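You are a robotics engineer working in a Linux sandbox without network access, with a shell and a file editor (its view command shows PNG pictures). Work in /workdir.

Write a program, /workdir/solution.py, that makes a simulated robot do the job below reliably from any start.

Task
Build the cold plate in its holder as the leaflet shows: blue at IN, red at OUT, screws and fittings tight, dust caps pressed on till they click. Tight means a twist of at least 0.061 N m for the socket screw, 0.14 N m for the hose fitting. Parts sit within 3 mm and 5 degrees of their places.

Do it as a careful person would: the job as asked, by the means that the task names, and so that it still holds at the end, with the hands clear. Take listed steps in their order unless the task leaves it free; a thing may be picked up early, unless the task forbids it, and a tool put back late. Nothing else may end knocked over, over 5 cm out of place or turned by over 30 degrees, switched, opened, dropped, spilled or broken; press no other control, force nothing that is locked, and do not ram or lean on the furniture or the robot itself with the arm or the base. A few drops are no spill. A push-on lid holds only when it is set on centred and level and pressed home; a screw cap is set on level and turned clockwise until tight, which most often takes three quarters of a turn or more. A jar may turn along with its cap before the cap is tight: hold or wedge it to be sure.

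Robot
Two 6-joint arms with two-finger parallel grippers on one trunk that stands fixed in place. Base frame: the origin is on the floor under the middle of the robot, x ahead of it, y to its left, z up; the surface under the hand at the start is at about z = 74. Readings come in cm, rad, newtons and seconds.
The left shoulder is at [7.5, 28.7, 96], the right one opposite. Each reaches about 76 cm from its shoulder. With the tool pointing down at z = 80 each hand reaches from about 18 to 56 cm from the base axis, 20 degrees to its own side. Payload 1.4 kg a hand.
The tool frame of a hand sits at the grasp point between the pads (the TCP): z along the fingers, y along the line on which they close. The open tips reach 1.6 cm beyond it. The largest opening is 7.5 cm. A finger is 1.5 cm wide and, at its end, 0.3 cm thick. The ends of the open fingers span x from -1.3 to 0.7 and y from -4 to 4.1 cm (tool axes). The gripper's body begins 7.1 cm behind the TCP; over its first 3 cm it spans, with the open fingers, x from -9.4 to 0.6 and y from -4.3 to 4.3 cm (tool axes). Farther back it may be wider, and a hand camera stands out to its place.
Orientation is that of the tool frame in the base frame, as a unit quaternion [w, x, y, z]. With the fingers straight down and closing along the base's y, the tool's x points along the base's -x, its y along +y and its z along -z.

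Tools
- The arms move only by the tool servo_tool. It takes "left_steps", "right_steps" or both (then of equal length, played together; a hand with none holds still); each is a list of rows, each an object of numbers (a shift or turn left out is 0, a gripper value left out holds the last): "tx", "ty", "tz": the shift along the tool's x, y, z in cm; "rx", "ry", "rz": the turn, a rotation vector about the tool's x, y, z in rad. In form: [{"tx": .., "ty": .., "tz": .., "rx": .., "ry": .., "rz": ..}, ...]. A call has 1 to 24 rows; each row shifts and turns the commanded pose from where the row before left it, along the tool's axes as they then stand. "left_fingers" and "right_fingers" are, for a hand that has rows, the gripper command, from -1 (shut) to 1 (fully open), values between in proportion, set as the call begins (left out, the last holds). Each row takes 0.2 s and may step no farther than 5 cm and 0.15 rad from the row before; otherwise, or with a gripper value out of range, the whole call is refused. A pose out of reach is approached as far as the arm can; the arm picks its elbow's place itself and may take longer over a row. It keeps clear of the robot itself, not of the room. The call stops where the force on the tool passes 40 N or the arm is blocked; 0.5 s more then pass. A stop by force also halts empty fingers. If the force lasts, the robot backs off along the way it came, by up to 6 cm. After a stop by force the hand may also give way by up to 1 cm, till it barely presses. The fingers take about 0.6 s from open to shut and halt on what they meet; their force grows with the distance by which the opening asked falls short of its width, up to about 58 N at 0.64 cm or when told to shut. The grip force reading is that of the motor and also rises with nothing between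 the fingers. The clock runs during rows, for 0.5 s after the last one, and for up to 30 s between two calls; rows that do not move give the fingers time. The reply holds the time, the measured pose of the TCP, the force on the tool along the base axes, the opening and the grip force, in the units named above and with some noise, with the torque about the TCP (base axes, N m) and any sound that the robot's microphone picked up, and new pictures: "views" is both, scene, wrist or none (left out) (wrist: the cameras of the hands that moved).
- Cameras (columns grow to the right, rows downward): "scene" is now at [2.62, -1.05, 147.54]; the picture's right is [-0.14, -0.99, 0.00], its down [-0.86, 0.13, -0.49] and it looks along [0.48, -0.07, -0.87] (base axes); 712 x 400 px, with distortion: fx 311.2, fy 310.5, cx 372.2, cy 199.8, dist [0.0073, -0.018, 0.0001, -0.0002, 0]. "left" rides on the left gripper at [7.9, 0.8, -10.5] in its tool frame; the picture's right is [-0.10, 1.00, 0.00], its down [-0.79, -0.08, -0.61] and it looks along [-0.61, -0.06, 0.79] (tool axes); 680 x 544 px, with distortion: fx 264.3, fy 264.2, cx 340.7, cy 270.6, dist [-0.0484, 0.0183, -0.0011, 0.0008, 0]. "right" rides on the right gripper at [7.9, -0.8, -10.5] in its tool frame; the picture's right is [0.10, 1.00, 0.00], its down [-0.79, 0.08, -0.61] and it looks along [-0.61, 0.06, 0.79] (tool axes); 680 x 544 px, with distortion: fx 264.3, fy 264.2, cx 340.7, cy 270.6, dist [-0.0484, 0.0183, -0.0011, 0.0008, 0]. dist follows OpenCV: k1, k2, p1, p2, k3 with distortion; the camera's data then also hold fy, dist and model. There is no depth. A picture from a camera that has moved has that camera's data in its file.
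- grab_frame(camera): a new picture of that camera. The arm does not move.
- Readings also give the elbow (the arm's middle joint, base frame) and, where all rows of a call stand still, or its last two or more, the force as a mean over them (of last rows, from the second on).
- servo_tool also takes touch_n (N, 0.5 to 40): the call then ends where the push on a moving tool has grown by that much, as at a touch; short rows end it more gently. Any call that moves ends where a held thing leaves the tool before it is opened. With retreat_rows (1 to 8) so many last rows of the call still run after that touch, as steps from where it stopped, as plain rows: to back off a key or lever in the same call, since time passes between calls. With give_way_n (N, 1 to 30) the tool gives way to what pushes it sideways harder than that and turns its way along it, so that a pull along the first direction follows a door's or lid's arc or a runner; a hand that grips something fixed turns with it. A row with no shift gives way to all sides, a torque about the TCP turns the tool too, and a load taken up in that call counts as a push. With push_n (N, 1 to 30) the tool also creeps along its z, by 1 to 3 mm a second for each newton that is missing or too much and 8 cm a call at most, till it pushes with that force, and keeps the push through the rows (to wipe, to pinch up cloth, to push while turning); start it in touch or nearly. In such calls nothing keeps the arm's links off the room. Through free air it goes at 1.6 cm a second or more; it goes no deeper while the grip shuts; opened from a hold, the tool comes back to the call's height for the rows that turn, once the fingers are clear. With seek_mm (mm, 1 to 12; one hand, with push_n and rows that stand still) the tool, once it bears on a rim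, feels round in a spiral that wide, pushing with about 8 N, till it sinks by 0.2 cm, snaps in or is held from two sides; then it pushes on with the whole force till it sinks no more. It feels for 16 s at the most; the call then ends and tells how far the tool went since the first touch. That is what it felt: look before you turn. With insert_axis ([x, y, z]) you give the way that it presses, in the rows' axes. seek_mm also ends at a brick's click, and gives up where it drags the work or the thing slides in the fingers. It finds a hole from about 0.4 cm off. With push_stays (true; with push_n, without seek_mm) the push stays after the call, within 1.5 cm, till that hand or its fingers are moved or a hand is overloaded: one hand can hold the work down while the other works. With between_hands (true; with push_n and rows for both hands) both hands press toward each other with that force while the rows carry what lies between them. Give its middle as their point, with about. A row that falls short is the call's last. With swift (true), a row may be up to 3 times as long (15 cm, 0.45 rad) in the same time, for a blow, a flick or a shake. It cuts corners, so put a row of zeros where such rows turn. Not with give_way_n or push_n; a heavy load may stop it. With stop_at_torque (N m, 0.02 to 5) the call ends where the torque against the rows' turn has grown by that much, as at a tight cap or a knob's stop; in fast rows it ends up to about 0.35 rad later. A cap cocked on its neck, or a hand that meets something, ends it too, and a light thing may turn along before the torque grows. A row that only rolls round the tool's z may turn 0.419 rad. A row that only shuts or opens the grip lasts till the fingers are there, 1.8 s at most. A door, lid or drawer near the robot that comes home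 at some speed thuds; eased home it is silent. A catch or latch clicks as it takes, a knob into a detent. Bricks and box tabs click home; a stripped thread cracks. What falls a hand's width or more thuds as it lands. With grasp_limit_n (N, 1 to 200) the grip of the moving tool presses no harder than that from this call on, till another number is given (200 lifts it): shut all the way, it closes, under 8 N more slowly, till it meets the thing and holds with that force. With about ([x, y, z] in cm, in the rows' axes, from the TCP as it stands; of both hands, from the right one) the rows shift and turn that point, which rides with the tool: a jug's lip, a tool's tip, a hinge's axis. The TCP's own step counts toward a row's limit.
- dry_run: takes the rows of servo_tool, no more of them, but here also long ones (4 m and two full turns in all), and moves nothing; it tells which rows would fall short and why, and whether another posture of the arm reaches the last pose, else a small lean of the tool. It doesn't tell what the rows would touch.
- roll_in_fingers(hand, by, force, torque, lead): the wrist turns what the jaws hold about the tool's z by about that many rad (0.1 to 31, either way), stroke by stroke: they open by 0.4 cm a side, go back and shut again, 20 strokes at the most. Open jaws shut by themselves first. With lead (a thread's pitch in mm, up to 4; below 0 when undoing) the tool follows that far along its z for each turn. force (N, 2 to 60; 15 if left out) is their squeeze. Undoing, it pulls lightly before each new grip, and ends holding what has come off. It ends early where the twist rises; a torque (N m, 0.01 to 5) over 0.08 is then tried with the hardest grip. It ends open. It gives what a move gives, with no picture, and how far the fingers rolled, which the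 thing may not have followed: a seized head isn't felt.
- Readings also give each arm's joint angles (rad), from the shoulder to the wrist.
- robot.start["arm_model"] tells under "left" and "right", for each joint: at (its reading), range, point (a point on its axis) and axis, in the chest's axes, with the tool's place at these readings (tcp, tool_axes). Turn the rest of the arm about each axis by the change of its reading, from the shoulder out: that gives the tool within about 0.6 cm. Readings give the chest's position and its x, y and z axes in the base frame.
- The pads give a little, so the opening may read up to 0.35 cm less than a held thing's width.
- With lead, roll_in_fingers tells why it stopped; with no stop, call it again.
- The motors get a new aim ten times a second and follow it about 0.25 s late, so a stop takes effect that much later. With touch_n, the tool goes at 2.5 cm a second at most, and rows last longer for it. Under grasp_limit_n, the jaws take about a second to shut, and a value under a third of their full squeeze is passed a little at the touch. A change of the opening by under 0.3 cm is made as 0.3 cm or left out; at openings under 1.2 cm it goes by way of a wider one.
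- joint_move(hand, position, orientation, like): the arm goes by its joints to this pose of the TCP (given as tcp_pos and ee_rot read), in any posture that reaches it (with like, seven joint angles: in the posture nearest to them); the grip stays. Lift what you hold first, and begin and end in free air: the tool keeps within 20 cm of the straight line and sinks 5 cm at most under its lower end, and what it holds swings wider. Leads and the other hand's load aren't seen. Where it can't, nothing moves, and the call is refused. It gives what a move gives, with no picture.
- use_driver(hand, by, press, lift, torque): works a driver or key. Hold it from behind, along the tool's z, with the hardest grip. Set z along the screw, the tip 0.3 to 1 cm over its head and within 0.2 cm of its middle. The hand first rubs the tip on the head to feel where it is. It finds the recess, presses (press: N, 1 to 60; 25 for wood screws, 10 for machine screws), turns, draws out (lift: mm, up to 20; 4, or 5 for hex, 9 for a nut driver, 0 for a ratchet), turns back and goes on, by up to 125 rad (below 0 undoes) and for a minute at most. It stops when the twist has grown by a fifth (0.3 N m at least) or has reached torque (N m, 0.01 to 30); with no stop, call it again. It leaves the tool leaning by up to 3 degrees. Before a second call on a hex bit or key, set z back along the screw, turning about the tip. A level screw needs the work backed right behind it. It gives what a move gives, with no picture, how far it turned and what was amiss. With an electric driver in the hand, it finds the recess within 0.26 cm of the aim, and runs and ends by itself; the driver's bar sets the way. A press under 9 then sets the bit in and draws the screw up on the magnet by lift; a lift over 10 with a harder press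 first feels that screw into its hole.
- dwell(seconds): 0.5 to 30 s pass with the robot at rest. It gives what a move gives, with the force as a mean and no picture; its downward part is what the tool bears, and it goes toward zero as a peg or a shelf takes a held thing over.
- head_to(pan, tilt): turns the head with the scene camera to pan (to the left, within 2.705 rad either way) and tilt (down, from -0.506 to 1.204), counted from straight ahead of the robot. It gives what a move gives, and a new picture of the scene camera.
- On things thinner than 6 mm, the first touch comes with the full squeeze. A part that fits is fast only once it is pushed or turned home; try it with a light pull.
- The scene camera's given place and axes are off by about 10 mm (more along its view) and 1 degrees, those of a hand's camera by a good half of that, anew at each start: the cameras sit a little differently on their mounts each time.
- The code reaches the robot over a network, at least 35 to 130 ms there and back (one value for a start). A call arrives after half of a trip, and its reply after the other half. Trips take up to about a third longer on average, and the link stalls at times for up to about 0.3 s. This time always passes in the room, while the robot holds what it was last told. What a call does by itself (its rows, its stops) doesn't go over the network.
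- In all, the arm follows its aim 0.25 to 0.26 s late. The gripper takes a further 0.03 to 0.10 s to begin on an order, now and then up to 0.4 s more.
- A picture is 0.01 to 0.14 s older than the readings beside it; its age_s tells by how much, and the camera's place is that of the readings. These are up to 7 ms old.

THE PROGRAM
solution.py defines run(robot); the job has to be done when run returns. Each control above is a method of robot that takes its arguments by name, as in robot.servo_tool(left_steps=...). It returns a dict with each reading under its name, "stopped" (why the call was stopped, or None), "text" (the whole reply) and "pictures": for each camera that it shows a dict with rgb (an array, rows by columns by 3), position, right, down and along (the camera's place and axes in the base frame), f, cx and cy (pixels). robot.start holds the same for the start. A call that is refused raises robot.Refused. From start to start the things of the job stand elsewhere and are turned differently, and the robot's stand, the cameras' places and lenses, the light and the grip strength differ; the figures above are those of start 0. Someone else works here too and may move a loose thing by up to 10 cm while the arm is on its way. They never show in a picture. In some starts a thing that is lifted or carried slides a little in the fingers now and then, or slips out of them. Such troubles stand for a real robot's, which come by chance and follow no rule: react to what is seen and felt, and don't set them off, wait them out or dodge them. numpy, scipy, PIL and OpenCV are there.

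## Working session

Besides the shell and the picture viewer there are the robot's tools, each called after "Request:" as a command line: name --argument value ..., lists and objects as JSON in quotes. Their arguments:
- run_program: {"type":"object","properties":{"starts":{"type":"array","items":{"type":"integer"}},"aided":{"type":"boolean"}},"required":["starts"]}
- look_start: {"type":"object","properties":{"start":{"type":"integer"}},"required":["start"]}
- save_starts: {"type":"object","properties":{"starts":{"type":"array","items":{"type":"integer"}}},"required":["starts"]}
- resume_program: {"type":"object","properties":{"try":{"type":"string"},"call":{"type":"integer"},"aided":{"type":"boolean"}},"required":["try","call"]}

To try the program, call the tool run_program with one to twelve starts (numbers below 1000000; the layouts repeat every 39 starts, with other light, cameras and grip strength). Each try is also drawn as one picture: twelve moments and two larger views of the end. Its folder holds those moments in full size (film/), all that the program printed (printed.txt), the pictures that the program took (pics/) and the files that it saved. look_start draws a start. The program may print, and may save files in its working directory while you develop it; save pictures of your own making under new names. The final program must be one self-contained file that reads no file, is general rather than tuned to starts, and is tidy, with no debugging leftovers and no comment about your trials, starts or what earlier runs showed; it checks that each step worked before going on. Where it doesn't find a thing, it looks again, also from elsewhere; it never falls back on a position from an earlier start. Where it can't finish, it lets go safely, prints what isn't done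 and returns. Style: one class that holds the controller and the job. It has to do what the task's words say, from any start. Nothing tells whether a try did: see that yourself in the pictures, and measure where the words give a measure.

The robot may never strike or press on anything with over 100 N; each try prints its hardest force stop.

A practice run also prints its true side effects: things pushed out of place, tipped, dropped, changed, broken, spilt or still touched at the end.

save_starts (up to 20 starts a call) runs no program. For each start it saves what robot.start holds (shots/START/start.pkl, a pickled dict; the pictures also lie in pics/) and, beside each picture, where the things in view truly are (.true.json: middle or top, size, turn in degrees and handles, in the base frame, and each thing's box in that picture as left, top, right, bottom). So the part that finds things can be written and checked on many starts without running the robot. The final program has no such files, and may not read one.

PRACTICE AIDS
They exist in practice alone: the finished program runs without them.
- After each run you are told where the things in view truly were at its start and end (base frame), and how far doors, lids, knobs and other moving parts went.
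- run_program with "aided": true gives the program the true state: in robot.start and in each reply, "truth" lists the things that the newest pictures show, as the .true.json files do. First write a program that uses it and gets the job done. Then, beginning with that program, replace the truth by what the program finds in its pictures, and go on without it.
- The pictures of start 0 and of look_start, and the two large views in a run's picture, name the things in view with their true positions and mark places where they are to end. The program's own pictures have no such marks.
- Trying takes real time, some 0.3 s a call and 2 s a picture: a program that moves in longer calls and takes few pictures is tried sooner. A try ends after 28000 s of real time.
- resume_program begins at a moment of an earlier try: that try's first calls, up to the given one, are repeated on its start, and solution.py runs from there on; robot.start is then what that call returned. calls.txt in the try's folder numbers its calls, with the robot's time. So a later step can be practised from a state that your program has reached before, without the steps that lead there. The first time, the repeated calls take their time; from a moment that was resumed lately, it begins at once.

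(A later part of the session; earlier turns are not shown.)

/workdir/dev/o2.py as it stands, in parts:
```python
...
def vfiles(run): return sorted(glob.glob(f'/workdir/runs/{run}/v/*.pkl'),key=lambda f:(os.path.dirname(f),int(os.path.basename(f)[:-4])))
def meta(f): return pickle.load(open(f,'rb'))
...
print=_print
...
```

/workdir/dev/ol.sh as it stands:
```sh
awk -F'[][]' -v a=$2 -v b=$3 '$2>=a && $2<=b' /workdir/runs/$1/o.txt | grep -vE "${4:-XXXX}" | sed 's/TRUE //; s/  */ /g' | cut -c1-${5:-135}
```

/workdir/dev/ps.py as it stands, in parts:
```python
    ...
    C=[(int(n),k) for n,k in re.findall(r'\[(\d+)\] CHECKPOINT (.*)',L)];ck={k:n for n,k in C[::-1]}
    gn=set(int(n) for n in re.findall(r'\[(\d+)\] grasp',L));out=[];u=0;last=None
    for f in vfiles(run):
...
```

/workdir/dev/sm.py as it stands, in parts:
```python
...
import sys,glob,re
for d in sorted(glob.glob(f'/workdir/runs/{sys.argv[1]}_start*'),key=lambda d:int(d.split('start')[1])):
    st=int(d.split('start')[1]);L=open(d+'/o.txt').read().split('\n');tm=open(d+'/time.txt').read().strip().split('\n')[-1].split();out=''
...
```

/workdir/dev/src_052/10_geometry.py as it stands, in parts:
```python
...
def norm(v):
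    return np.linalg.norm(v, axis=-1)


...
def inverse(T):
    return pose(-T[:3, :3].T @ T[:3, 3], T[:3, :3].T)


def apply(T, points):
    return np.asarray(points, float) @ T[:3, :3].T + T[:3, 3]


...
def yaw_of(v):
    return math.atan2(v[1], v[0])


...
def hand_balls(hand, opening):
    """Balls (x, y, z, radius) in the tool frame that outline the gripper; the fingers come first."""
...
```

View /workdir/runs/052_start217/film.png

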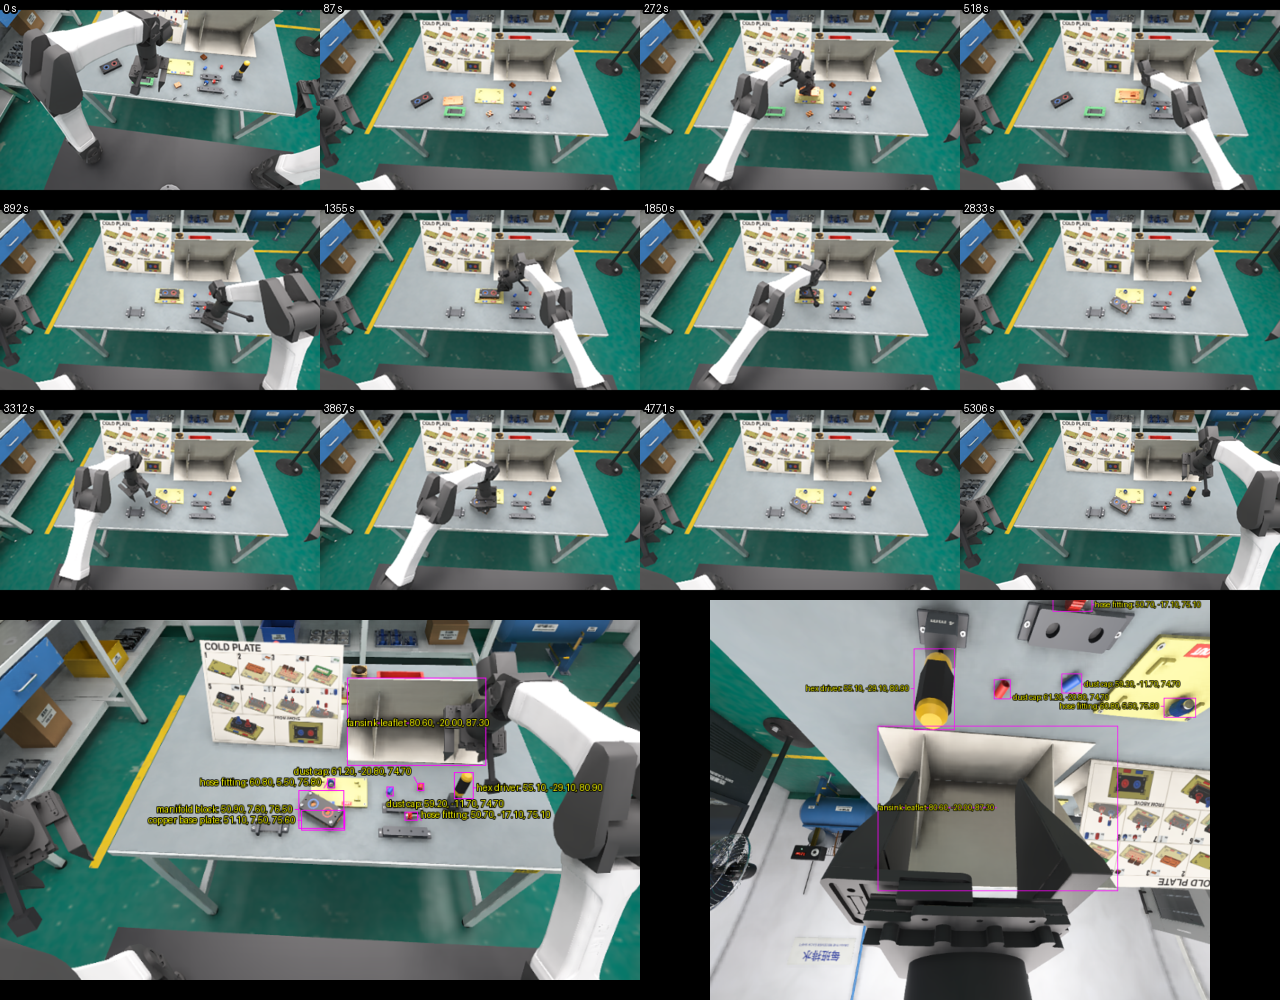

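```bash
cd /workdir; cat dev/jl.py; python dev/jl.py 052_start217 1120 1133 left | cut -c1-170;python dev/jl.py 052_start217 1170 1181 left | cut -c1-170; bash dev/ol.sh 052_start213 425 860 'settle True|lower|find True|UNSEEN' 150 | head -80
```

```text
import re,sys
run,a,b,h=sys.argv[1],int(sys.argv[2]),int(sys.argv[3]),sys.argv[4]
for l in open(f'runs/{run}/t.txt'):
    n=int(l[1:l.index(']')])
    if a<=n<=b:
        g=lambda k:re.search(k+r': (\[[^\]]*\])',l);m=re.search(h+r"_steps': (\d+)",l)
        if m and (len(sys.argv)<6 or int(m[1])>=int(sys.argv[5])):print(n,m[1],re.search(r'clock: ([\d.]+)',l)[1],g(h+'_tcp_pos')[1],g(h+'_joint angles')[1].replace(' 0.0,',''),g(h+'_wrist_force')[1],re.search(h+r'_grip_width: ([\d.]+)',l)[1])
1122 4 2008.7 [58.37, 6.14, 81.64] [0.152, 1.269, 0.89, 0.745, 0.663, 1.831] [-4.5, 0.2, 0.8] 0.87
1123 4 2010.1 [58.41, 6.2, 81.45] [0.15, 1.271, 0.894, 0.738, 0.665, 1.833] [-6.9, -0.1, 1.4] 0.87
1124 4 2011.5 [58.51, 6.18, 81.7] [0.15, 1.274, 0.88, 0.747, 0.661, 1.827] [-5.4, 1.0, 1.8] 0.87
1125 4 2012.9 [58.19, 6.27, 81.43] [0.148, 1.272, 0.887, 0.764, 0.665, 1.827] [-1.1, 0.2, 1.0] 0.87
1126 4 2014.3 [58.61, 6.16, 81.69] [0.15, 1.286, 0.852, 0.771, 0.661, 1.824] [-0.2, 0.5, 0.5] 0.87
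1127 4 2015.7 [58.37, 6.24, 81.37] [0.148, 1.278, 0.881, 0.752, 0.66, 1.831] [0.4, -0.6, 1.3] 0.87
1128 4 2017.1 [58.18, 6.27, 81.2] [0.148, 1.278, 0.89, 0.752, 0.66, 1.826] [-2.8, 1.1, 0.6] 0.87
1129 4 2019.0 [58.21, 6.25, 81.15] [0.15, 1.274, 0.895, 0.745, 0.665, 1.827] [-4.0, 1.3, 1.1] 0.87
1130 4 2020.4 [58.21, 6.26, 81.16] [0.15, 1.274, 0.894, 0.75, 0.668, 1.827] [-2.7, 0.7, 0.2] 0.87
1131 4 2021.8 [58.2, 6.24, 81.16] [0.15, 1.274, 0.892, 0.752, 0.67, 1.827] [-5.1, 1.8, 1.0] 0.87
1172 4 2099.9 [58.22, 6.14, 81.38] [0.155, 1.264, 0.887, 0.773, 0.7, 1.833] [0.9, 0.0, -0.5] 0.84
1173 5 2101.5 [58.4, 6.07, 81.94] [0.155, 1.262, 0.867, 0.789, 0.696, 1.829] [-5.2, 0.4, 0.9] 0.84
1174 4 2102.9 [58.2, 6.12, 81.42] [0.155, 1.267, 0.874, 0.787, 0.7, 1.824] [-4.7, 0.3, 1.1] 0.87
1175 5 2104.5 [58.31, 6.06, 81.3] [0.157, 1.267, 0.881, 0.77, 0.7, 1.836] [0.8, 1.4, 1.7] 0.87
1176 5 2106.1 [58.27, 6.08, 81.33] [0.157, 1.267, 0.881, 0.773, 0.7, 1.831] [2.6, 1.1, 1.3] 0.87
1177 5 2107.7 [58.25, 6.09, 81.29] [0.157, 1.267, 0.876, 0.782, 0.709, 1.827] [-5.1, 0.5, 0.8] 0.87
1178 4 2109.1 [58.28, 6.14, 81.34] [0.155, 1.265, 0.881, 0.775, 0.702, 1.829] [4.1, 0.6, 0.7] 0.87
1179 5 2110.7 [58.24, 6.09, 81.35] [0.155, 1.265, 0.885, 0.768, 0.696, 1.831] [2.9, 0.4, 0.4] 0.87
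[429] take True w0.69
[441] inspect screw True 0.96 s0.6 (30.69,34.95,74.38|y-29.5 t85.5@-30) d[ 1.24 -3.42 -1.85] y-139.0 t85 z[73.7, 74.9]
[441] plan screw (30.69,34.95,74.38|y-29.5 t85.5@-30) left way0 lean-21 m7.01 f0.0 
[453] take True w0.7
[454] STOPPED stopped in row 13 (left hand): the held thing left the tool; the commanded pose is now the measured one
[454] PRINT Mishap: the screw has slipped out of the fingers
[460] inspect screw True 0.96 s0.5 (45.40,17.63,73.83|y147.6 t90.0@145) d[-2.41 1.23 4.7 ] y59.0 t85 z[73.6, 75.0]
[460] plan screw (45.40,17.63,73.83|y147.6 t90.0@145) left way7 lean42 m6.52 f0.0 
[471] take True w0.64
[475] witness True (44.81,-25.03,90.59|y-130.3 t140.8@52)
[477] grasp 0.62 2 4.4 0.0 2.7 0.0 18.5 -0.0 (41.08,-6.73,78.62|y29.0 t17.9@-149) d[-0.74 0.95 4.94] y-21.0 t6 z[79.0, 81.7]
[484] grasp 0.65 2 1.6 -0.0 4.5 0.1 -0.6 0.0 (40.93,-6.81,77.43|y29.1 t0.8@8) d[-2.08 -0.46 7.19] y-22.0 t14 z[78.0, 80.9]
[492] grasp 0.55 2 -1.2 0.1 2.1 -0.1 -0.4 -0.0 (40.73,-7.10,77.65|y29.2 t0.3@48) d[-2.88 -0.51 9.99] y-22.0 t13 z[78.5, 81.4]
[496] grasp 0.71 2 -0.5 -0.0 -0.1 0.0 -0.8 0.0 (40.69,-7.17,76.77|y29.2 t1.2@45) d[-2.67 -1.01 9.83] y-22.0 t13 z[77.6, 80.5]
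[496] misfit 0.06 1.27 -0.3 -0.7 12.7 -0.8 0.8 0.0 d[-2.67 -1.01 9.83] y-22.0 t13 z[77.6, 80.5]
[505] SEATED screw False [0.16, 0.16, 0.12, 0.2] d[ 77.23 40.52 -25.5 ] y-139.0 t85 z[73.7, 74.9]
[509] inspect screw True 0.76 s0.0 (40.77,-8.28,77.00|y168.1 t179.4@61) d[ 76.59 52.21 -13.53] y-139.0 t85 z[73.7, 74.9]
[509] plan screw (40.77,-8.28,77.00|y168.1 t179.4@61) NONE
[509] plan screw (21.40,-17.45,74.23|y-56.7 t85.5@-57) NONE
[509] plan screw (40.60,-38.48,74.41|y50.5 t85.4@51) right way0 lean7 m6.88 f0.0 VIA (26.44,-9.53,74.22|y75.1 t85.4@75)
[509] PRINT Mishap: the right arm has no free way to [ 42.1 -36.7 79.3]
[515] SEATED screw False [0.16, 0.17, 0.14, 0.33] d[ 77.23 40.52 -25.5 ] y-139.0 t85 z[73.7, 74.9]
[519] inspect screw True 0.92 s0.2 (21.33,-17.50,74.07|y-57.8 t85.6@-58) d[2. 1.43 1.31] y-166.0 t85 z[73.7, 74.9]
[524] inspect screw True 0.96 s0.3 (40.76,-38.37,74.13|y50.7 t84.9@51) d[-3.12 0.77 0.51] y-128.0 t84 z[73.8, 74.9]
[529] inspect screw True 0.76 s0.0 (40.76,-8.28,76.99|y144.1 t179.3@80) d[ 76.68 52.15 -13.43] y-139.0 t85 z[73.7, 74.9]
[529] plan screw (40.76,-8.28,76.99|y144.1 t179.3@80) NONE
[529] plan screw (21.23,-24.11,74.26|y-107.4 t85.8@-107) left way32 lean50 m1.51 f0.8 VIA (38.93,25.57,74.22|y-74.8 t85.4@-75)
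[544] STOPPED stopped in row 5 (left hand): the held thing left the tool; the commanded pose is now the measured one
[544] PRINT Mishap: the screw has slipped out of the fingers
[553] SEATED screw False [0.26, 0.19, 0.13, 0.27] d[ 77.23 40.52 -25.5 ] y-139.0 t85 z[73.7, 74.9]
[557] inspect screw True 0.91 s0.8 (21.69,-23.43,74.18|y-126.2 t85.3@-126) d[ 0.93 -0.61 0.14] y127.0 t85 z[73.7, 74.9]
[561] inspect screw True 0.76 s-0.1 (40.84,-8.30,76.98|y0.1 t178.8@79) d[ 75.89 52.29 -13.35] y-139.0 t85 z[73.7, 74.9]
[561] plan screw (40.84,-8.30,76.98|y0.1 t178.8@79) NONE
[561] plan screw (21.33,-17.50,74.07|y-57.8 t85.6@-58) NONE
[561] plan screw (40.76,-38.37,74.13|y50.7 t84.9@51) right way35 lean-21 m6.43 f0.4 VIA (29.63,-12.03,74.22|y105.1 t85.4@105)
[575] take True w0.29
[587] inspect screw True 0.82 s-0.0 (21.30,-17.42,73.91|y-57.8 t86.4@-58) d[2.31 0.72 3.06] y-166.0 t85 z[73.7, 74.9]
[591] inspect screw True 0.91 s0.2 (29.40,-11.92,73.91|y113.7 t85.8@104) d[0.43 0.67 2.9 ] y10.0 t85 z[73.6, 75.0]
[595] inspect screw True 0.58 s0.0 (41.55,-7.60,77.11|y0.3 t178.8@121) d[ 69.06 45.18 -14.58] y-139.0 t85 z[73.7, 74.9]
[595] nudge False screw (41.55,-7.60,77.11|y0.3 t178.8@121)
[595] plan screw (41.55,-7.60,77.11|y0.3 t178.8@121) NONE
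[595] plan screw (29.40,-11.92,73.91|y113.7 t85.8@104) right way0 lean-21 m6.71 f0.0 
[608] take True w0.7
[613] witness True (48.25,-0.93,85.47|y116.4 t140.2@-64)
[615] grasp 0.5 2 -0.8 -0.2 0.3 0.2 -0.3 -0.1 (40.75,-7.09,78.80|y-0.7 t0.2@83) d[-2.06 -0.6 -1.53] y-151.0 t4 z[78.6, 81.3]
[623] grasp 0.65 2 2.4 -0.2 -2.0 0.3 1.8 -0.1 (40.48,-7.15,77.74|y-0.9 t2.0@9) d[ 0.2 0.02 -0.85] y-151.0 t3 z[77.7, 80.4]
[628] grasp 0.62 2 -0.0 0.0 0.4 -0.1 -1.0 0.0 (40.62,-7.03,77.69|y-0.6 t0.8@170) d[-0.62 -0.23 -0.41] y-150.0 t4 z[77.6, 80.4]
[638] grasp 0.61 2 -0.1 0.0 -0.1 -0.0 -0.3 0.0 (40.78,-6.95,77.86|y-0.6 t0.6@-166) d[-0.23 0.09 -0.1 ] y-151.0 t3 z[77.8, 80.5]
[643] grasp 0.62 2 -0.0 -0.0 -0.1 0.0 0.1 0.0 (40.66,-7.14,77.84|y-0.7 t0.2@-63) d[-0.18 -0.02 -0.93] y-151.0 t3 z[77.8, 80.5]
[648] grasp 0.66 2 0.6 -0.1 -0.5 0.1 0.8 -0.0 (40.58,-7.18,76.53|y-0.8 t1.1@-10) d[0.42 0.4 0.23] y-151.0 t2 z[76.5, 79.2]
[648] misfit 0.16 1.03 -1.4 -0.8 10.3 0.2 1.0 -0.0 d[0.42 0.4 0.23] y-151.0 t2 z[76.5, 79.2]
[656] misfit 0.03 -0.03 -0.1 0.2 -0.3 -0.2 -0.2 0.0 d[0.35 0.29 0.82] y-151.0 t0 z[75.5, 78.2]
[656] SEATED screw True [0.66, 0.28, 0.27, 0.67] d[0.23 0.52 0.5 ] y-151.0 t0 z[75.5, 78.2]
[656] CHECKPOINT screw
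[660] RESET right 1 [-21 35 -58 30 -6 -17] [-18 13 -37 30 -2 -9] 0.8 0.4 1.5 0.1 -0.2 -0.1
[661] inspect screw False 0.44 s1.0 (41.55,-7.60,77.11|y0.3 t178.8@121) d[-7.94 5.18 11.42] y-151.0 t0 z[75.5, 78.2]
[670] inspect screw True 0.77 s0.4 (49.02,-4.34,74.20|y110.7 t84.8@111) d[-0.68 -0.32 -0.2 ] y-139.0 t85 z[73.7, 74.9]
[670] survey 2 views; missing []
[670] plan screw (49.02,-4.34,74.20|y110.7 t84.8@111) left way7 lean36 m6.97 f0.0 
[688] take True w0.66
[692] witness True (33.79,-6.65,85.44|y157.7 t165.8@-22)
[694] grasp 0.75 2 1.8 -0.0 -1.1 0.2 2.1 0.1 (36.65,2.44,79.11|y-106.1 t2.0@72) d[ 0.6 -0.03 1.41] y61.0 t3 z[79.2, 82.0]
[698] grasp 0.72 2 -1.0 0.1 -1.9 -0.0 -4.1 0.0 (36.93,2.79,77.84|y-105.7 t4.1@-105) d[ 0.16 -1.13 0.11] y61.0 t3 z[77.9, 80.6]
[706] grasp 0.78 2 2.3 -0.1 0.7 0.2 5.3 0.1 (36.74,2.35,77.71|y-105.7 t5.4@78) d[ 0.59 -0.87 -0.53] y61.0 t4 z[77.6, 80.4]
[712] grasp 0.65 2 0.2 -0.0 -0.1 0.2 0.3 0.1 (36.85,2.54,77.56|y-105.6 t0.4@11) d[ 0.64 -0.52 -1.14] y61.0 t4 z[77.5, 80.2]
[717] grasp 0.82 2 0.3 -0.1 -0.2 0.1 0.3 0.1 (36.74,2.43,78.80|y-105.8 t0.8@95) d[ 0.86 -0.65 -1.49] y61.0 t4 z[78.6, 81.4]
[724] grasp 0.8 2 -0.1 0.0 0.2 0.0 0.0 0.0 (36.89,2.53,77.81|y-105.8 t0.3@141) d[ 0.34 -0.47 -0.56] y61.0 t5 z[77.7, 80.5]
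[728] grasp 0.78 2 -0.1 0.0 0.1 0.1 0.0 0.0 (36.77,2.51,76.78|y-105.8 t0.1@132) d[ 0.53 -0.29 -0.26] y61.0 t5 z[76.7, 79.4]
[728] misfit 0.09 1.28 -0.8 -0.4 12.8 -0.1 -0.1 -0.0 d[ 0.53 -0.29 -0.26] y61.0 t5 z[76.7, 79.4]
[736] misfit 0.04 -0.04 -0.3 0.2 -0.4 -0.1 -0.2 0.0 d[0.05 0.08 0.95] y72.0 t0 z[75.5, 78.2]
[736] SEATED screw True [0.76, 0.35, 0.35, 0.76] d[-0.32 0.29 0.5 ] y72.0 t0 z[75.5, 78.2]
[736] CHECKPOINT screw
[736] plan screw (21.69,-23.43,74.18|y-126.2 t85.3@-126) left way28 lean50 m2.92 f0.4 VIA (36.44,35.47,74.22|y75.1 t85.4@75)
[748] take True w0.26
[760] inspect screw True 0.95 s0.1 (36.42,35.55,74.59|y70.2 t85.3@71) d[ 0.48 -3.42 -4.06] y-38.0 t85 z[73.7, 74.9]
[760] plan screw (36.42,35.55,74.59|y70.2 t85.3@71) left way0 lean-21 m6.72 f0.0 
[772] take True w0.7
[776] witness True (32.86,-15.80,85.79|y147.9 t165.6@-33)
[778] grasp 0.65 2 0.2 0.2 -0.5 -0.2 -0.2 0.1 (36.71,-7.07,78.79|y-91.0 t0.4@88) d[ 0.31 -2.56 0.62] y77.0 t1 z[78.8, 81.6]
[786] grasp 0.6 2 1.3 0.1 0.7 -0.1 -0.6 0.1 (36.68,-7.01,77.53|y-90.7 t0.6@59) d[ 0.56 -2.14 2.25] y77.0 t1 z[77.7, 80.4]
```

```bash
cd /workdir && bash dev/ol.sh 052_start213 792 872 'settle True|lower|UNSEEN' 150 | head -30; bash dev/ol.sh 052_start213 0 182 'settle True|lower|UNSEEN|calib' 130 | grep -E "base|bench|survey"| head -20; python - <<'E'
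exec(open('/workdir/dev/o2.py').read())
r='052_start213'
fs=[int(os.path.basename(f)[:-4]) for f in vfiles(r)]
print([n for n in fs if 470<n<500 or 795<n<850])
E
```

```text
[798] misfit 0.03 -0.04 -0.1 0.2 -0.4 -0.2 -0.2 -0.0 d[0.37 0.03 0.95] y70.0 t0 z[75.5, 78.2]
[798] SEATED screw True [0.71, 0.29, 0.3, 0.71] d[0.23 0.29 0.5 ] y70.0 t0 z[75.5, 78.2]
[798] CHECKPOINT screw
[798] plan screw (21.30,-17.42,73.91|y-57.8 t86.4@-58) NONE
[798] nudge False screw (21.30,-17.42,73.91|y-57.8 t86.4@-58)
[798] PRINT Mishap: the screw is not to be reached
[804] inspect screw True 0.77 s0.3 (22.83,-20.23,74.29|y119.7 t85.7@120) d[ 0.83 5.61 -0.88] y-166.0 t85 z[73.7, 74.9]
[804] nudge False screw (22.83,-20.23,74.29|y119.7 t85.7@120)
[804] plan screw (22.83,-20.23,74.29|y119.7 t85.7@120) left way128 lean42 m0.27 f1.5 VIA (44.63,20.57,74.22|y-104.8 t85.4@-105)
[809] RESET left 1 [-11 -10 54 -23 -7 -17] [-16 -7 11 -9 -5 -10] -0.1 0.5 0.6 0.1 0.0 -0.0
[810] find False 0.29 (22.83,-20.23,74.29|y119.7 t85.7@120)
[814] find False 0.30 (22.83,-20.23,74.29|y119.7 t85.7@120)
[821] take False w3.9
[829] inspect screw True 0.86 s0.2 (20.44,-17.34,74.07|y-73.0 t85.7@-73) d[ 0.19 -1.53 1.28] y12.0 t85 z[73.6, 75.0]
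[829] plan screw (20.44,-17.34,74.07|y-73.0 t85.7@-73) left way134 lean50 m0.03 f1.5 VIA (38.61,38.10,74.22|y60.0 t85.4@60)
[834] find True 0.57 (20.51,-17.52,74.29|y-73.2 t85.7@-73)
[837] find True 0.61 (20.32,-17.16,74.49|y-73.2 t85.7@-73)
[842] take False w3.9
[849] inspect screw True 0.75 s0.2 (18.15,-18.13,74.16|y-48.3 t85.0@-48) d[ 2.05 -0.3 0.2 ] y-161.0 t85 z[73.7, 74.9]
[849] plan screw (18.15,-18.13,74.16|y-48.3 t85.0@-48) NONE
[849] nudge False screw (18.15,-18.13,74.16|y-48.3 t85.0@-48)
[849] PRINT Mishap: the screw is not to be reached
[855] inspect screw True 0.93 s-0.1 (18.27,-18.12,74.12|y-50.7 t84.6@-51) d[ 1.25 -0.04 0.55] y-161.0 t85 z[73.7, 74.9]
[855] plan screw (18.27,-18.12,74.12|y-50.7 t84.6@-51) NONE
[855] nudge False screw (18.27,-18.12,74.12|y-50.7 t84.6@-51)
[855] PRINT Mishap: the screw is not to be reached
[859] inspect screw True 0.83 s0.2 (18.19,-18.10,74.17|y-55.1 t86.1@-54) d[2.67 0.18 0.34] y-161.0 t85 z[73.7, 74.9]
[859] nudge False screw (18.19,-18.10,74.17|y-55.1 t86.1@-54)
[859] plan screw (18.19,-18.10,74.17|y-55.1 t86.1@-54) NONE
[859] nudge False screw (18.19,-18.10,74.17|y-55.1 t86.1@-54)
[3] bench ['(38.78,-2.23,74.00|y-0.5 t0.0@0)', '(65.06,22.54,74.00|y-10.0 t0.0@0)', '(60.03,-24.52,74.00|y179.3 t0.0@0)'] -2.8 2.3
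[64] inspect base False 0.00 s0.0 (53.51,-31.58,74.01|y90.1 t0.1@3) d[-162.7 506.32 5.13] y-124.0 t0 z[74.0, 75.7]
[68] inspect base False 0.27 s0.0 (67.68,-11.63,73.99|y174.1 t0.0@-38) d[-302.68 305.61 5.34] y-124.0 t0 z[74.0, 75.7]
[74] inspect base True 0.56 s0.0 (65.33,-41.76,75.39|y6.1 t16.2@0) d[-282.72 607.06 -8.5 ] y-124.0 t0 z[74.0, 75.7]
[122] survey 8 views; missing []
[122] plan base (65.33,-41.76,75.39|y6.1 t16.2@0) NONE
[122] nudge False base (65.33,-41.76,75.39|y6.1 t16.2@0)
[122] PRINT Mishap: the base is not to be reached
[128] inspect base False 0.30 s0.0 (65.33,-41.76,75.39|y6.1 t16.2@0) d[-282.72 607.06 -8.5 ] y-124.0 t0 z[74.0, 75.7]
[128] survey 0 views; missing ['base']
[151] inspect base False 0.22 s0.0 (68.27,-10.22,74.02|y63.9 t0.1@174) d[-308.53 291.43 5.09] y-124.0 t0 z[74.0, 75.7]
[151] inspect base False 0.00 s0.0 (53.37,-32.54,74.02|y86.9 t0.1@16) d[-161.38 515.92 5.05] y-124.0 t0 z[74.0, 75.7]
[156] inspect base False 0.24 s0.0 (63.30,-40.90,74.00|y4.6 t0.0@115) d[-261.36 598.64 5.26] y-124.0 t0 z[74.0, 75.7]
[156] survey 8 views; missing ['base']
[180] inspect base True 0.98 s0.0 (37.66,19.43,74.22|y56.3 t0.0@124) d[ 0.01 -2.5 3.07] y-124.0 t0 z[74.0, 75.7]
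[180] survey 8 views; missing []
[180] plan base (37.66,19.43,74.22|y56.3 t0.0@124) left way0 lean7 m7.32 f0.0 
[476, 477, 483, 484, 491, 492, 495, 496, 796, 798, 802, 804, 810, 814, 827, 829, 834, 837, 847, 849]
```

```bash
cd /workdir; cat dev/pl.py dev/why.py; cat dev/plall.sh
```

```text
exec(open('/workdir/dev/o2.py').read())
import json
def world(n,seed=0):
    rng=np.random.default_rng(n+100*seed);seen={}
    for c in ['scene','right','left']:
        for t in json.load(open(f'/workdir/shots/{n}/pics/000_{c}.true.json'))['things']: seen[(t['name'],tuple(t.get('centre',t.get('top',[]))))]=t
    tt=[t for t in seen.values() if 'centre' in t]
    for t in tt:
        if t['name']=='socket screw' or (seed and t['name'] in('dust cap','hose fitting')): t['yaw']=rng.uniform(-180,180)
    s=Dev(SimpleNamespace(start=pickle.load(open(f'/workdir/shots/{n}/start.pkl','rb'))));s.say=lambda *a:None
    s.from_truth(tt)
    s.things=[t for t in s.things if t.shape or t.boxes is FIXTURES]
    s.things.append(make_thing('leaflet',s.holder.T@flat(21,-22.5,0,np.pi)))
    s.things+=[make_thing('leaflet',flat(*t['centre'][:2],74,rad(t['yaw']+90))) for t in tt if 'leaflet' in t['name']][:1]
    for a in s.arms.values(): a.errors[:6]=rng.normal(size=6)*[.008,.008,.008,.035,.035,.035]
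    return s
def jobs(s):
    seat=s.holder.T@flat(0,0,.8,-np.pi/2);two=(0,np.pi);many=np.arange(0,6.28,.262)
    yield 'base',[seat@flat(0,0,0,y) for y in two]
    for x in(2.1,-2.1): yield 'fin',[seat@flat(x,0,.5,y) for y in two]
    yield 'gasket',[seat@flat(0,0,.75,y) for y in two]
    yield 'manifold',[seat@flat(0,0,.95,0)]
    for x,y in SCREW_HOLES: yield 'screw',[seat@flat(x,y,2.55-1.85,a) for a in many]
    for x in(2.4,-2.4): yield 'blue fitting',[seat@flat(x,0,2.5,a) for a in many]
    for x in(2.4,-2.4): yield 'blue cap',[seat@flat(x,0,3.6,a) for a in many]
if __name__=='__main__':
  for n in eval(sys.argv[1]):
    s=world(n,int(sys.argv[2]));out=[];t0=time.time()
    for k,goals in jobs(s):
        ts=[t for t in s.things if t.kind==k and not t.fitted]
        if not ts: continue
        if SHAPES[k].half==PLATE: goals=goals+[turned_about(T,apply(T,e*PLATE[1]*EY),-.08*e*T[:3,0]) for T in goals for e in(1,-1)]
        t=ts[0];w=k.split()[-1][0].upper().replace('F','f' if k=='fin' else 'F');c=middle(t)-s.holder.T[:3,3]
        for leg in range(4):
            g,p=Assembler.plan(s,t,[handover(t.shape,x) for x in goals])
            if not g: w+=f'!!({c[0]:.0f},{c[1]:.0f})';break
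            if len(sys.argv)>3: w+=f'{g.hand[0]}{np.degrees(g.lean):.0f}'+(f'({g.flaw:.1f})' if g.flaw>.4 else '')
            if p is None and len(sys.argv)>3 and t.shape.half==PLATE:
                G=max(goals,key=lambda G:s.handiness(g,handover(t.shape,G),s.surroundings(g.hand,True,t,True)));w+='/'*int(G[2,2]<.999)+f'e{s.solve(g.hand,G@g.hold)[2]:.2f}'
            if p is None:break
            t.T=p;w+='^' if t.shape.profile and standing(t) else '>'
        t.T=goals[0] if not t.shape.profile else shifted(goals[0],EZ*{'screw':-.3,'blue fitting':-.35,'blue cap':0}[k]);t.fitted=True;out.append(w)
    print(n,s.holder.T[:2,3].round(),''.join(out),f'{time.time()-t0:.0f}s',flush=True)
__name__='x';exec(open('/workdir/dev/pl.py').read())
def why(s,t,top=3):
  names=[f'{x.kind}{i}' for x in s.things if x is not t for i,_ in enumerate(x.boxes)]+[f'robot{i}' for i in range(9)]
  print(t.kind,fm(t.T))
  for h in HANDS:
    ar=s.surroundings(h,False,t,alone=True);best=[]
    for n,w in enumerate(grip_ways(t)):
        for lean in np.arange(-.92,1.2,.05):
            T=grip_pose(w.point,w.tips,w.heading,lean);c=s.comfort(h,T)
            if c>0:
                e=s.arms[h].errors;op=min(w.width+.7+3*w.skew,7.5);out=[]
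                for S in (T,shifted(T,3.5*EZ)):
                    q=joints_for(h,shifted(S,-e[6:9]))-e[:6];b=s.balls(h,q,S,op);g=box_gaps(b,ar.frames,ar.halves);i,j=np.unravel_index(g.argmin(),g.shape)
                    out+=[(round(float(g.min()),2),names[i],int(j)),(round(float((b[TIP_BALLS:,2]-b[TIP_BALLS:,3]).min()-TABLE),2),'table',0)]
                best.append((min(out),n,round(float(lean),2),round(float(c),2),round(np.degrees(wrap(w.heading)))))
    best.sort(key=lambda b:-b[0][0]);print(' ',h,len(best),*best[:top])
if len(sys.argv)>1:
  for n,k,x,y in eval(sys.argv[1]):
    s=world(n,0);t=min([t for t in s.things if k in t.kind],key=lambda t:norm(middle(t)[:2]-s.holder.T[:2,3]-(x,y)));print(n,end=' ');why(s,t)
cd /workdir; (timeout 550 python dev/pl.py "range(0,20)" $1 > /tmp/a.txt 2>&1 & timeout 550 python dev/pl.py "range(20,39)" $1 > /tmp/b.txt 2>&1; wait); cat /tmp/a.txt /tmp/b.txt > /tmp/pl.txt
python - <<'E'
import re
t=open('/tmp/pl.txt').read()
if 'Traceback' in t: print(t[-700:])
for l in t.split('\n'):
    w=[x for x in l.split() if '!!' in x or re.search(r'\([1-9]\.',x) or x.count('>')+x.count('^')>1]
    if w: print(l.split()[0],*w,l.split()[-1])
print('stagings',t.count('>'),t.count('^'))
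E
```

```bash
cd /workdir && sed -i "s/if len(sys.argv)>3: w+=f'{g.hand\[0\]}{np.degrees(g.lean):.0f}'+(f'({g.flaw:.1f})' if g.flaw>.4 else '')/if len(sys.argv)>3: w+=f'{g.hand[0]}{np.degrees(g.lean):.0f}'+(f'({g.flaw:.1f})' if g.flaw>.4 else '')+(f'[m{g.merit:.1f}@{middle(t)[0]:.0f},{c[1]:.0f}]' if g.merit<4.5 else '')/" dev/pl.py && (python dev/pl.py "range(0,39)" "1" 1 > /tmp/pl1.txt 2>&1 &) ; python - <<'E'
import re,glob,numpy as np
rows=[]
for d in sorted(glob.glob('/workdir/runs/052_start*')):
    L=open(d+'/o.txt').read().split('\n');lean=hand=None
    for i,l in enumerate(L):
        m=re.search(r'plan fin .*\) (left|right) way(\d+) lean(-?\d+)',l)
        if m: hand,way,lean=m[1],m[2],int(m[3])
        if ' peck ' in l:
            w=l.split();nx=[x for x in L[i+1:i+4] if 'misfit' in x or ' grasp ' in x]
            if w[2]=='False' or len(nx)<2 or 'misfit' not in nx[1]: print(d[-3:],w[0],hand[0],lean,'PECK',w[2:]);continue
            g=nx[0].split();mf=nx[1].split();dd=re.search(r'd\[(.*?)\] y(\S+) t(\d+) z\[(\S+),',nx[1])
            print(d[-3:],w[0],hand[0],lean,w[3],'rd',*w[5:8],'| dg',g[4],g[6],g[8],'| vis',*mf[4:7],'yaw',mf[9],'| d',*[f'{float(x):.1f}' for x in dd[1].split()],'t',dd[3],dd[4],'OK' if float(mf[3])<.26 and float(mf[2])<.15 else 'NO')
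E
```

```text
203 [210] l 22 8 rd -0.1 0.1 2.3 | dg 0.2 -0.2 0.2 | vis -0.3 -0.3 3.2 yaw -0.3 | d -0.3 -0.1 0.5 t 1 75.6 NO
203 [226] l 22 4 rd -0.7 0.2 1.9 | dg 0.1 -0.2 0.2 | vis -0.8 -0.3 3.1 yaw 0.0 | d 0.1 -0.0 0.6 t 1 75.6 NO
203 [238] l 22 3 rd 0.4 -0.4 2.3 | dg -0.1 0.1 0.1 | vis 0.9 0.2 3.0 yaw -0.0 | d -0.5 0.5 0.7 t 1 75.6 NO
203 [248] l 22 2 rd 0.1 -0.1 2.1 | dg -0.1 0.0 0.2 | vis 0.4 0.1 3.0 yaw -0.0 | d -0.0 -0.5 0.7 t 1 75.6 NO
203 [288] l 30 4 rd -0.6 -0.5 0.9 | dg -0.1 0.0 0.0 | vis -0.1 0.2 1.7 yaw -0.1 | d 0.4 0.4 0.0 t 1 75.4 OK
203 [340] l 28 3 rd 0.4 -0.4 1.0 | dg 0.1 -0.1 0.8 | vis 0.1 -0.2 1.4 yaw 0.2 | d 0.4 -0.1 0.3 t 2 75.4 OK
211 [177] l 25 3 rd -0.0 -0.4 0.5 | dg 0.3 -0.5 0.4 | vis -0.3 -0.3 1.6 yaw -0.0 | d 0.2 -0.0 0.2 t 1 75.4 OK
211 [230] l 19 5 rd -0.1 0.2 1.0 | dg -0.1 0.0 -0.0 | vis 0.1 0.2 1.4 yaw -0.2 | d -0.1 -0.5 0.4 t 1 75.4 OK
213 [264] r 5 3 rd -0.2 0.3 0.8 | dg -0.3 0.4 0.4 | vis -0.0 -0.0 1.1 yaw 0.0 | d 0.3 -0.7 0.6 t 1 75.4 OK
213 [316] l 7 4 rd -0.5 0.3 1.9 | dg -0.3 0.4 -0.1 | vis -0.1 0.1 2.0 yaw -0.1 | d 0.2 0.2 -0.2 t 0 75.4 OK
215 [181] l 45 2 rd 0.6 0.3 0.7 | dg 0.4 -0.6 0.2 | vis 0.0 0.1 1.3 yaw 0.2 | d 0.8 -0.3 0.4 t 1 75.4 OK
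215 [236] l 16 PECK ['False', '12', 'calls', '0.5', '-0.2', '3.2', '-0.0', '0.0', '0.2']
215 [250] l 16 8 rd 0.2 -0.1 2.3 | dg -0.4 0.2 -0.4 | vis 0.6 -0.2 3.0 yaw 0.5 | d 0.2 -0.0 0.7 t 0 75.6 NO
215 [260] l 16 2 rd 0.2 0.3 2.4 | dg -0.4 -0.2 -1.5 | vis 0.3 0.5 3.0 yaw 0.6 | d 0.5 0.1 0.7 t 1 75.6 NO
215 [271] l 16 3 rd -0.0 -0.0 2.0 | dg -0.6 -0.3 -1.8 | vis -0.3 -0.1 2.9 yaw 0.9 | d 0.1 0.8 0.8 t 1 75.6 NO
215 [322] l 19 11 rd -0.2 -0.5 1.9 | dg -0.1 0.0 0.7 | vis -0.0 -0.8 2.8 yaw -0.2 | d -0.3 -0.3 1.0 t 0 75.6 NO
215 [342] l 19 PECK ['False', '12', 'calls', '0.3', '-1.1', '2.4', '0.3', '-0.0', '-0.2']
215 [358] l 19 8 rd 0.4 -0.2 2.3 | dg -0.1 0.1 -0.1 | vis 1.2 0.7 2.9 yaw -0.3 | d -0.4 0.2 0.9 t 1 75.6 NO
215 [375] l 19 9 rd 0.3 -0.8 2.0 | dg -0.2 0.1 0.3 | vis 0.3 -1.1 2.9 yaw 0.2 | d -0.5 -0.1 0.9 t 0 75.6 NO
215 [422] l 50 7 rd -0.9 0.1 0.6 | dg -0.3 -0.2 -0.4 | vis 0.0 -0.2 1.9 yaw -0.2 | d -0.2 -0.0 -0.1 t 0 75.5 OK
216 [213] l 13 2 rd -0.3 -0.0 1.5 | dg -0.9 -0.8 -3.2 | vis -0.4 -0.7 3.1 yaw -0.0 | d 0.7 -0.1 -1.3 t 1 75.5 NO
216 [227] l 13 5 rd 0.1 0.4 2.5 | dg 0.5 0.6 2.2 | vis 0.4 1.1 2.5 yaw 0.1 | d -0.1 -0.3 0.2 t 2 75.5 NO
216 [242] l 13 3 rd -0.0 0.1 1.6 | dg -1.0 -0.5 -2.7 | vis 0.0 -0.7 3.1 yaw 0.0 | d 0.2 0.0 -0.3 t 1 75.5 NO
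216 [254] l 13 3 rd -0.3 -0.2 1.5 | dg -0.8 -0.4 -2.7 | vis 0.2 -0.7 2.9 yaw 0.2 | d 0.1 -0.1 -0.1 t 1 75.5 NO
217 [191] l 42 2 rd -0.1 0.3 0.9 | dg -0.2 -0.1 1.0 | vis 0.1 0.2 1.8 yaw 0.1 | d 0.4 -0.4 -0.1 t 0 75.5 OK
217 [243] r 50 6 rd 1.4 0.8 1.6 | dg 0.1 -0.1 0.0 | vis 1.4 0.7 2.2 yaw -0.2 | d 5.3 0.1 1.5 t 5 75.5 NO
217 [262] r 50 6 rd 1.9 0.9 2.0 | dg 0.2 -0.3 0.1 | vis 1.6 0.8 2.3 yaw -0.2 | d 3.1 0.1 1.5 t 5 75.5 NO
217 [275] r 50 5 rd 1.7 1.0 1.2 | dg -0.2 0.2 0.1 | vis 2.1 0.8 2.2 yaw -0.0 | d 2.6 0.1 1.6 t 5 75.5 NO
217 [295] r 50 PECK ['False', '12', 'calls', '0.9', '-0.0', '3.1', '0.1', '-0.5', '-0.3']
217 [333] r 50 2 rd 0.1 0.2 0.8 | dg 0.1 -0.2 0.2 | vis 0.0 -0.2 1.3 yaw -0.2 | d -0.4 -0.1 0.5 t 0 75.5 OK
218 [181] l 19 6 rd 0.1 -0.1 1.1 | dg 0.0 -0.1 0.4 | vis 0.3 0.1 1.8 yaw -0.2 | d 0.2 -0.7 -0.1 t 0 75.4 OK
218 [235] r 45 PECK ['False', '12', 'calls', '-1.1', '-0.8', '1.7', '0.4', '-0.1', '-0.0']
218 [253] r 45 PECK ['False', '12', 'calls', '-1.2', '0.5', '2.7', '0.2', '0.0', '-0.2']
218 [272] r 45 11 rd 0.7 0.5 1.2 | dg 0.2 -0.3 0.5 | vis 0.2 1.0 2.3 yaw 0.0 | d -2.9 0.4 0.5 t 0 75.6 OK
218 [345] l 19 2 rd 0.1 -0.4 0.9 | dg 0.0 -0.1 0.0 | vis -0.0 -0.4 1.5 yaw -0.1 | d -0.6 -0.3 0.3 t 1 75.4 OK
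219 [176] r 33 4 rd 0.1 -0.2 1.1 | dg -0.5 -0.3 -1.1 | vis 0.2 0.2 2.0 yaw 0.1 | d -0.5 -0.1 -0.3 t 1 75.4 OK
219 [224] l 33 4 rd -0.0 0.6 0.8 | dg 0.3 -0.0 2.7 | vis 0.0 0.3 1.3 yaw -0.1 | d -0.6 0.8 0.5 t 2 75.4 OK
220 [201] l 42 5 rd 0.1 0.6 1.5 | dg 0.0 -0.3 0.8 | vis -0.2 0.3 1.8 yaw 0.2 | d -0.1 -0.2 -0.1 t 0 75.5 OK
220 [247] l 33 2 rd -0.2 -0.2 0.2 | dg 0.3 -0.5 0.3 | vis 0.2 -0.5 1.9 yaw 0.1 | d 0.5 0.6 -0.1 t 0 75.5 OK
222 [215] l 30 3 rd 0.3 -0.7 1.6 | dg 0.1 -0.2 0.3 | vis 0.3 -0.0 2.0 yaw 0.1 | d -0.1 -0.1 -0.2 t 0 75.5 OK
222 [287] l 7 8 rd -0.0 -0.6 2.6 | dg 0.0 -0.4 -0.5 | vis -0.5 -1.1 3.6 yaw -0.1 | d 0.6 -0.1 -0.8 t 1 75.6 NO
222 [302] l 7 5 rd -0.6 -0.2 1.7 | dg -0.2 0.3 0.4 | vis -0.1 0.4 2.2 yaw 0.0 | d 0.3 -0.5 -0.4 t 0 75.5 OK
224 [192] r 7 PECK ['False', '12', 'calls', '-0.7', '-0.7', '2.9', '-0.2', '0.5', '-0.0']
224 [213] r 7 11 rd -0.5 0.4 2.8 | dg -0.2 -0.4 -0.7 | vis -0.1 0.0 3.5 yaw -0.3 | d -0.2 -0.2 0.3 t 2 75.6 NO
224 [233] r 7 PECK ['False', '12', 'calls', '0.8', '1.0', '3.1', '0.0', '0.0', '-0.1']
224 [250] r 7 11 rd 0.0 -0.2 2.3 | dg -0.1 -0.3 -0.6 | vis 0.4 -0.2 3.6 yaw -0.1 | d 0.3 -0.1 0.1 t 2 75.6 NO
224 [290] l 19 2 rd 0.2 -0.2 0.9 | dg -0.2 -0.3 -0.4 | vis 0.2 -0.1 1.7 yaw -0.1 | d -0.5 -0.1 0.0 t 1 75.4 OK
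224 [339] l 16 2 rd 0.4 -0.2 1.4 | dg -0.1 -0.5 -0.4 | vis 0.5 0.3 2.3 yaw -0.1 | d -0.7 -0.6 -0.5 t 0 75.5 OK
225 [215] l 13 7 rd -0.2 -0.4 2.5 | dg 0.1 -0.2 0.3 | vis -0.7 -0.5 2.9 yaw 0.2 | d 0.2 0.3 -0.2 t 0 75.6 NO
225 [228] l 13 5 rd -0.2 0.3 2.6 | dg -0.2 0.1 -0.0 | vis 0.1 0.1 2.9 yaw -0.0 | d -0.6 -0.3 0.8 t 1 75.6 NO
225 [240] l 13 3 rd -0.2 0.2 2.7 | dg -0.1 0.1 -0.0 | vis 0.1 0.6 2.9 yaw -0.2 | d -0.5 0.2 0.9 t 1 75.6 NO
225 [259] l 13 11 rd 0.0 -1.1 2.9 | dg -0.1 0.0 -0.0 | vis 0.2 -0.9 3.1 yaw 0.3 | d 0.4 -0.3 0.7 t 1 75.6 NO
225 [298] r 36 2 rd -0.1 0.3 1.3 | dg -0.2 -0.0 0.5 | vis 0.0 0.4 1.8 yaw -0.2 | d -0.5 -0.6 -0.0 t 0 75.5 OK
225 [353] l 16 PECK ['False', '12', 'calls', '-0.5', '0.5', '1.9', '-0.0', '-0.0', '-0.2']
225 [363] l 16 4 rd 0.2 0.1 1.9 | dg -0.8 -0.2 -2.1 | vis 0.0 -0.9 2.9 yaw 0.0 | d 0.6 -0.6 -0.2 t 2 75.5 NO
225 [379] l 16 8 rd -0.1 0.2 1.4 | dg -0.4 -0.1 -0.6 | vis 0.1 0.2 2.2 yaw 0.3 | d 0.5 -0.5 -0.4 t 1 75.4 OK
```

```bash
cd /workdir && cat > dev/fz.py <<'E'
exec(open('/workdir/dev/o2.py').read())
import re
for d in sorted(glob.glob(f'/workdir/runs/{sys.argv[1]}_start*')):
    L=open(d+'/o.txt').read().split('\n');out=[]
    for i,l in enumerate(L):
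        m=re.search(r'plan fin .*\) (left|right) way(\d+) lean(-?\d+)',l)
        if m: hand,lean=m[1],int(m[3]);out.append(f' | {hand[0]}{lean}');first=1
        if re.search(r'\] grasp ',l) and 'hand' in globals(): gn=int(l[1:l.index(']')])
        if ' peck ' in l:
            nx=[x for x in L[i+1:i+3] if 'misfit' in x];ok=bool(nx) and float(nx[0].split()[3])<.26 and float(nx[0].split()[2])<.15
            v=meta(f'{d}/v/{gn}.pkl');T=min([T for k,T in v['things'] if k=='fin'],key=lambda T:norm(T[:3,3]-v['tool'][:3,3]))
            b=apply(inverse(T)@v['tool'],hand_balls(hand,2.6)[:8,:3])
            if first: out.append(f' tip{b[:,2].min():.2f} hd{np.degrees(yaw_of(-v["tool"][:3,0])):.0f} y{T[1,3]-v["things"][0][1][1,3]:.0f} ');first=0
            out.append('+' if ok else '-')
    print(d[-3:],''.join(out))
E
python dev/fz.py 052; cat /tmp/pl1.txt | grep -oE "^[0-9]+ |[A-Za-z][^ ]*(\[m|!!)[^ ]*" | tr '\n' ' '
```

```text
203  | l22 tip0.00 hd1 y-2 ---- | l30 tip0.43 hd1 y-2 + | l28 tip0.28 hd-89 y2 +
211  | l25 tip0.48 hd-0 y-2 + | l19 tip0.19 hd-0 y2 +
213  | r-38 | r5 tip0.19 hd89 y-2 + | l7 tip0.27 hd-91 y2 +
215  | l45 tip0.23 hd1 y-2 + | l16 tip-0.06 hd-90 y2 ---- | l19 tip-0.02 hd1 y2 ---- | l50 tip0.38 hd-89 y2 +
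216  | l13 tip0.06 hd-91 y-2 ----
217  | l42 tip0.19 hd1 y-2 + | r50 tip0.05 hd1 y2 ---- | r50 tip0.37 hd-0 y2 +
218  | l19 tip0.34 hd-89 y-2 + | r45 tip0.40 hd1 y2 --+ | l19 tip0.41 hd1 y2 +
219  | r33 tip0.10 hd90 y-2 + | l33 tip0.30 hd0 y2 +
220  | r42 | l42 tip0.37 hd-0 y-2 + | l33 tip0.14 hd-1 y2 +
222  | l30 tip0.08 hd-89 y-2 + | l7 tip0.32 hd-89 y2 -+
224  | r7 tip-0.05 hd91 y-2 ---- | l19 tip0.64 hd-90 y-2 + | l16 tip0.16 hd-90 y2 +
225  | l13 tip0.04 hd-1 y-2 ---- | r36 tip0.27 hd-1 y-2 + | l16 tip0.13 hd-91 y2 --+
```

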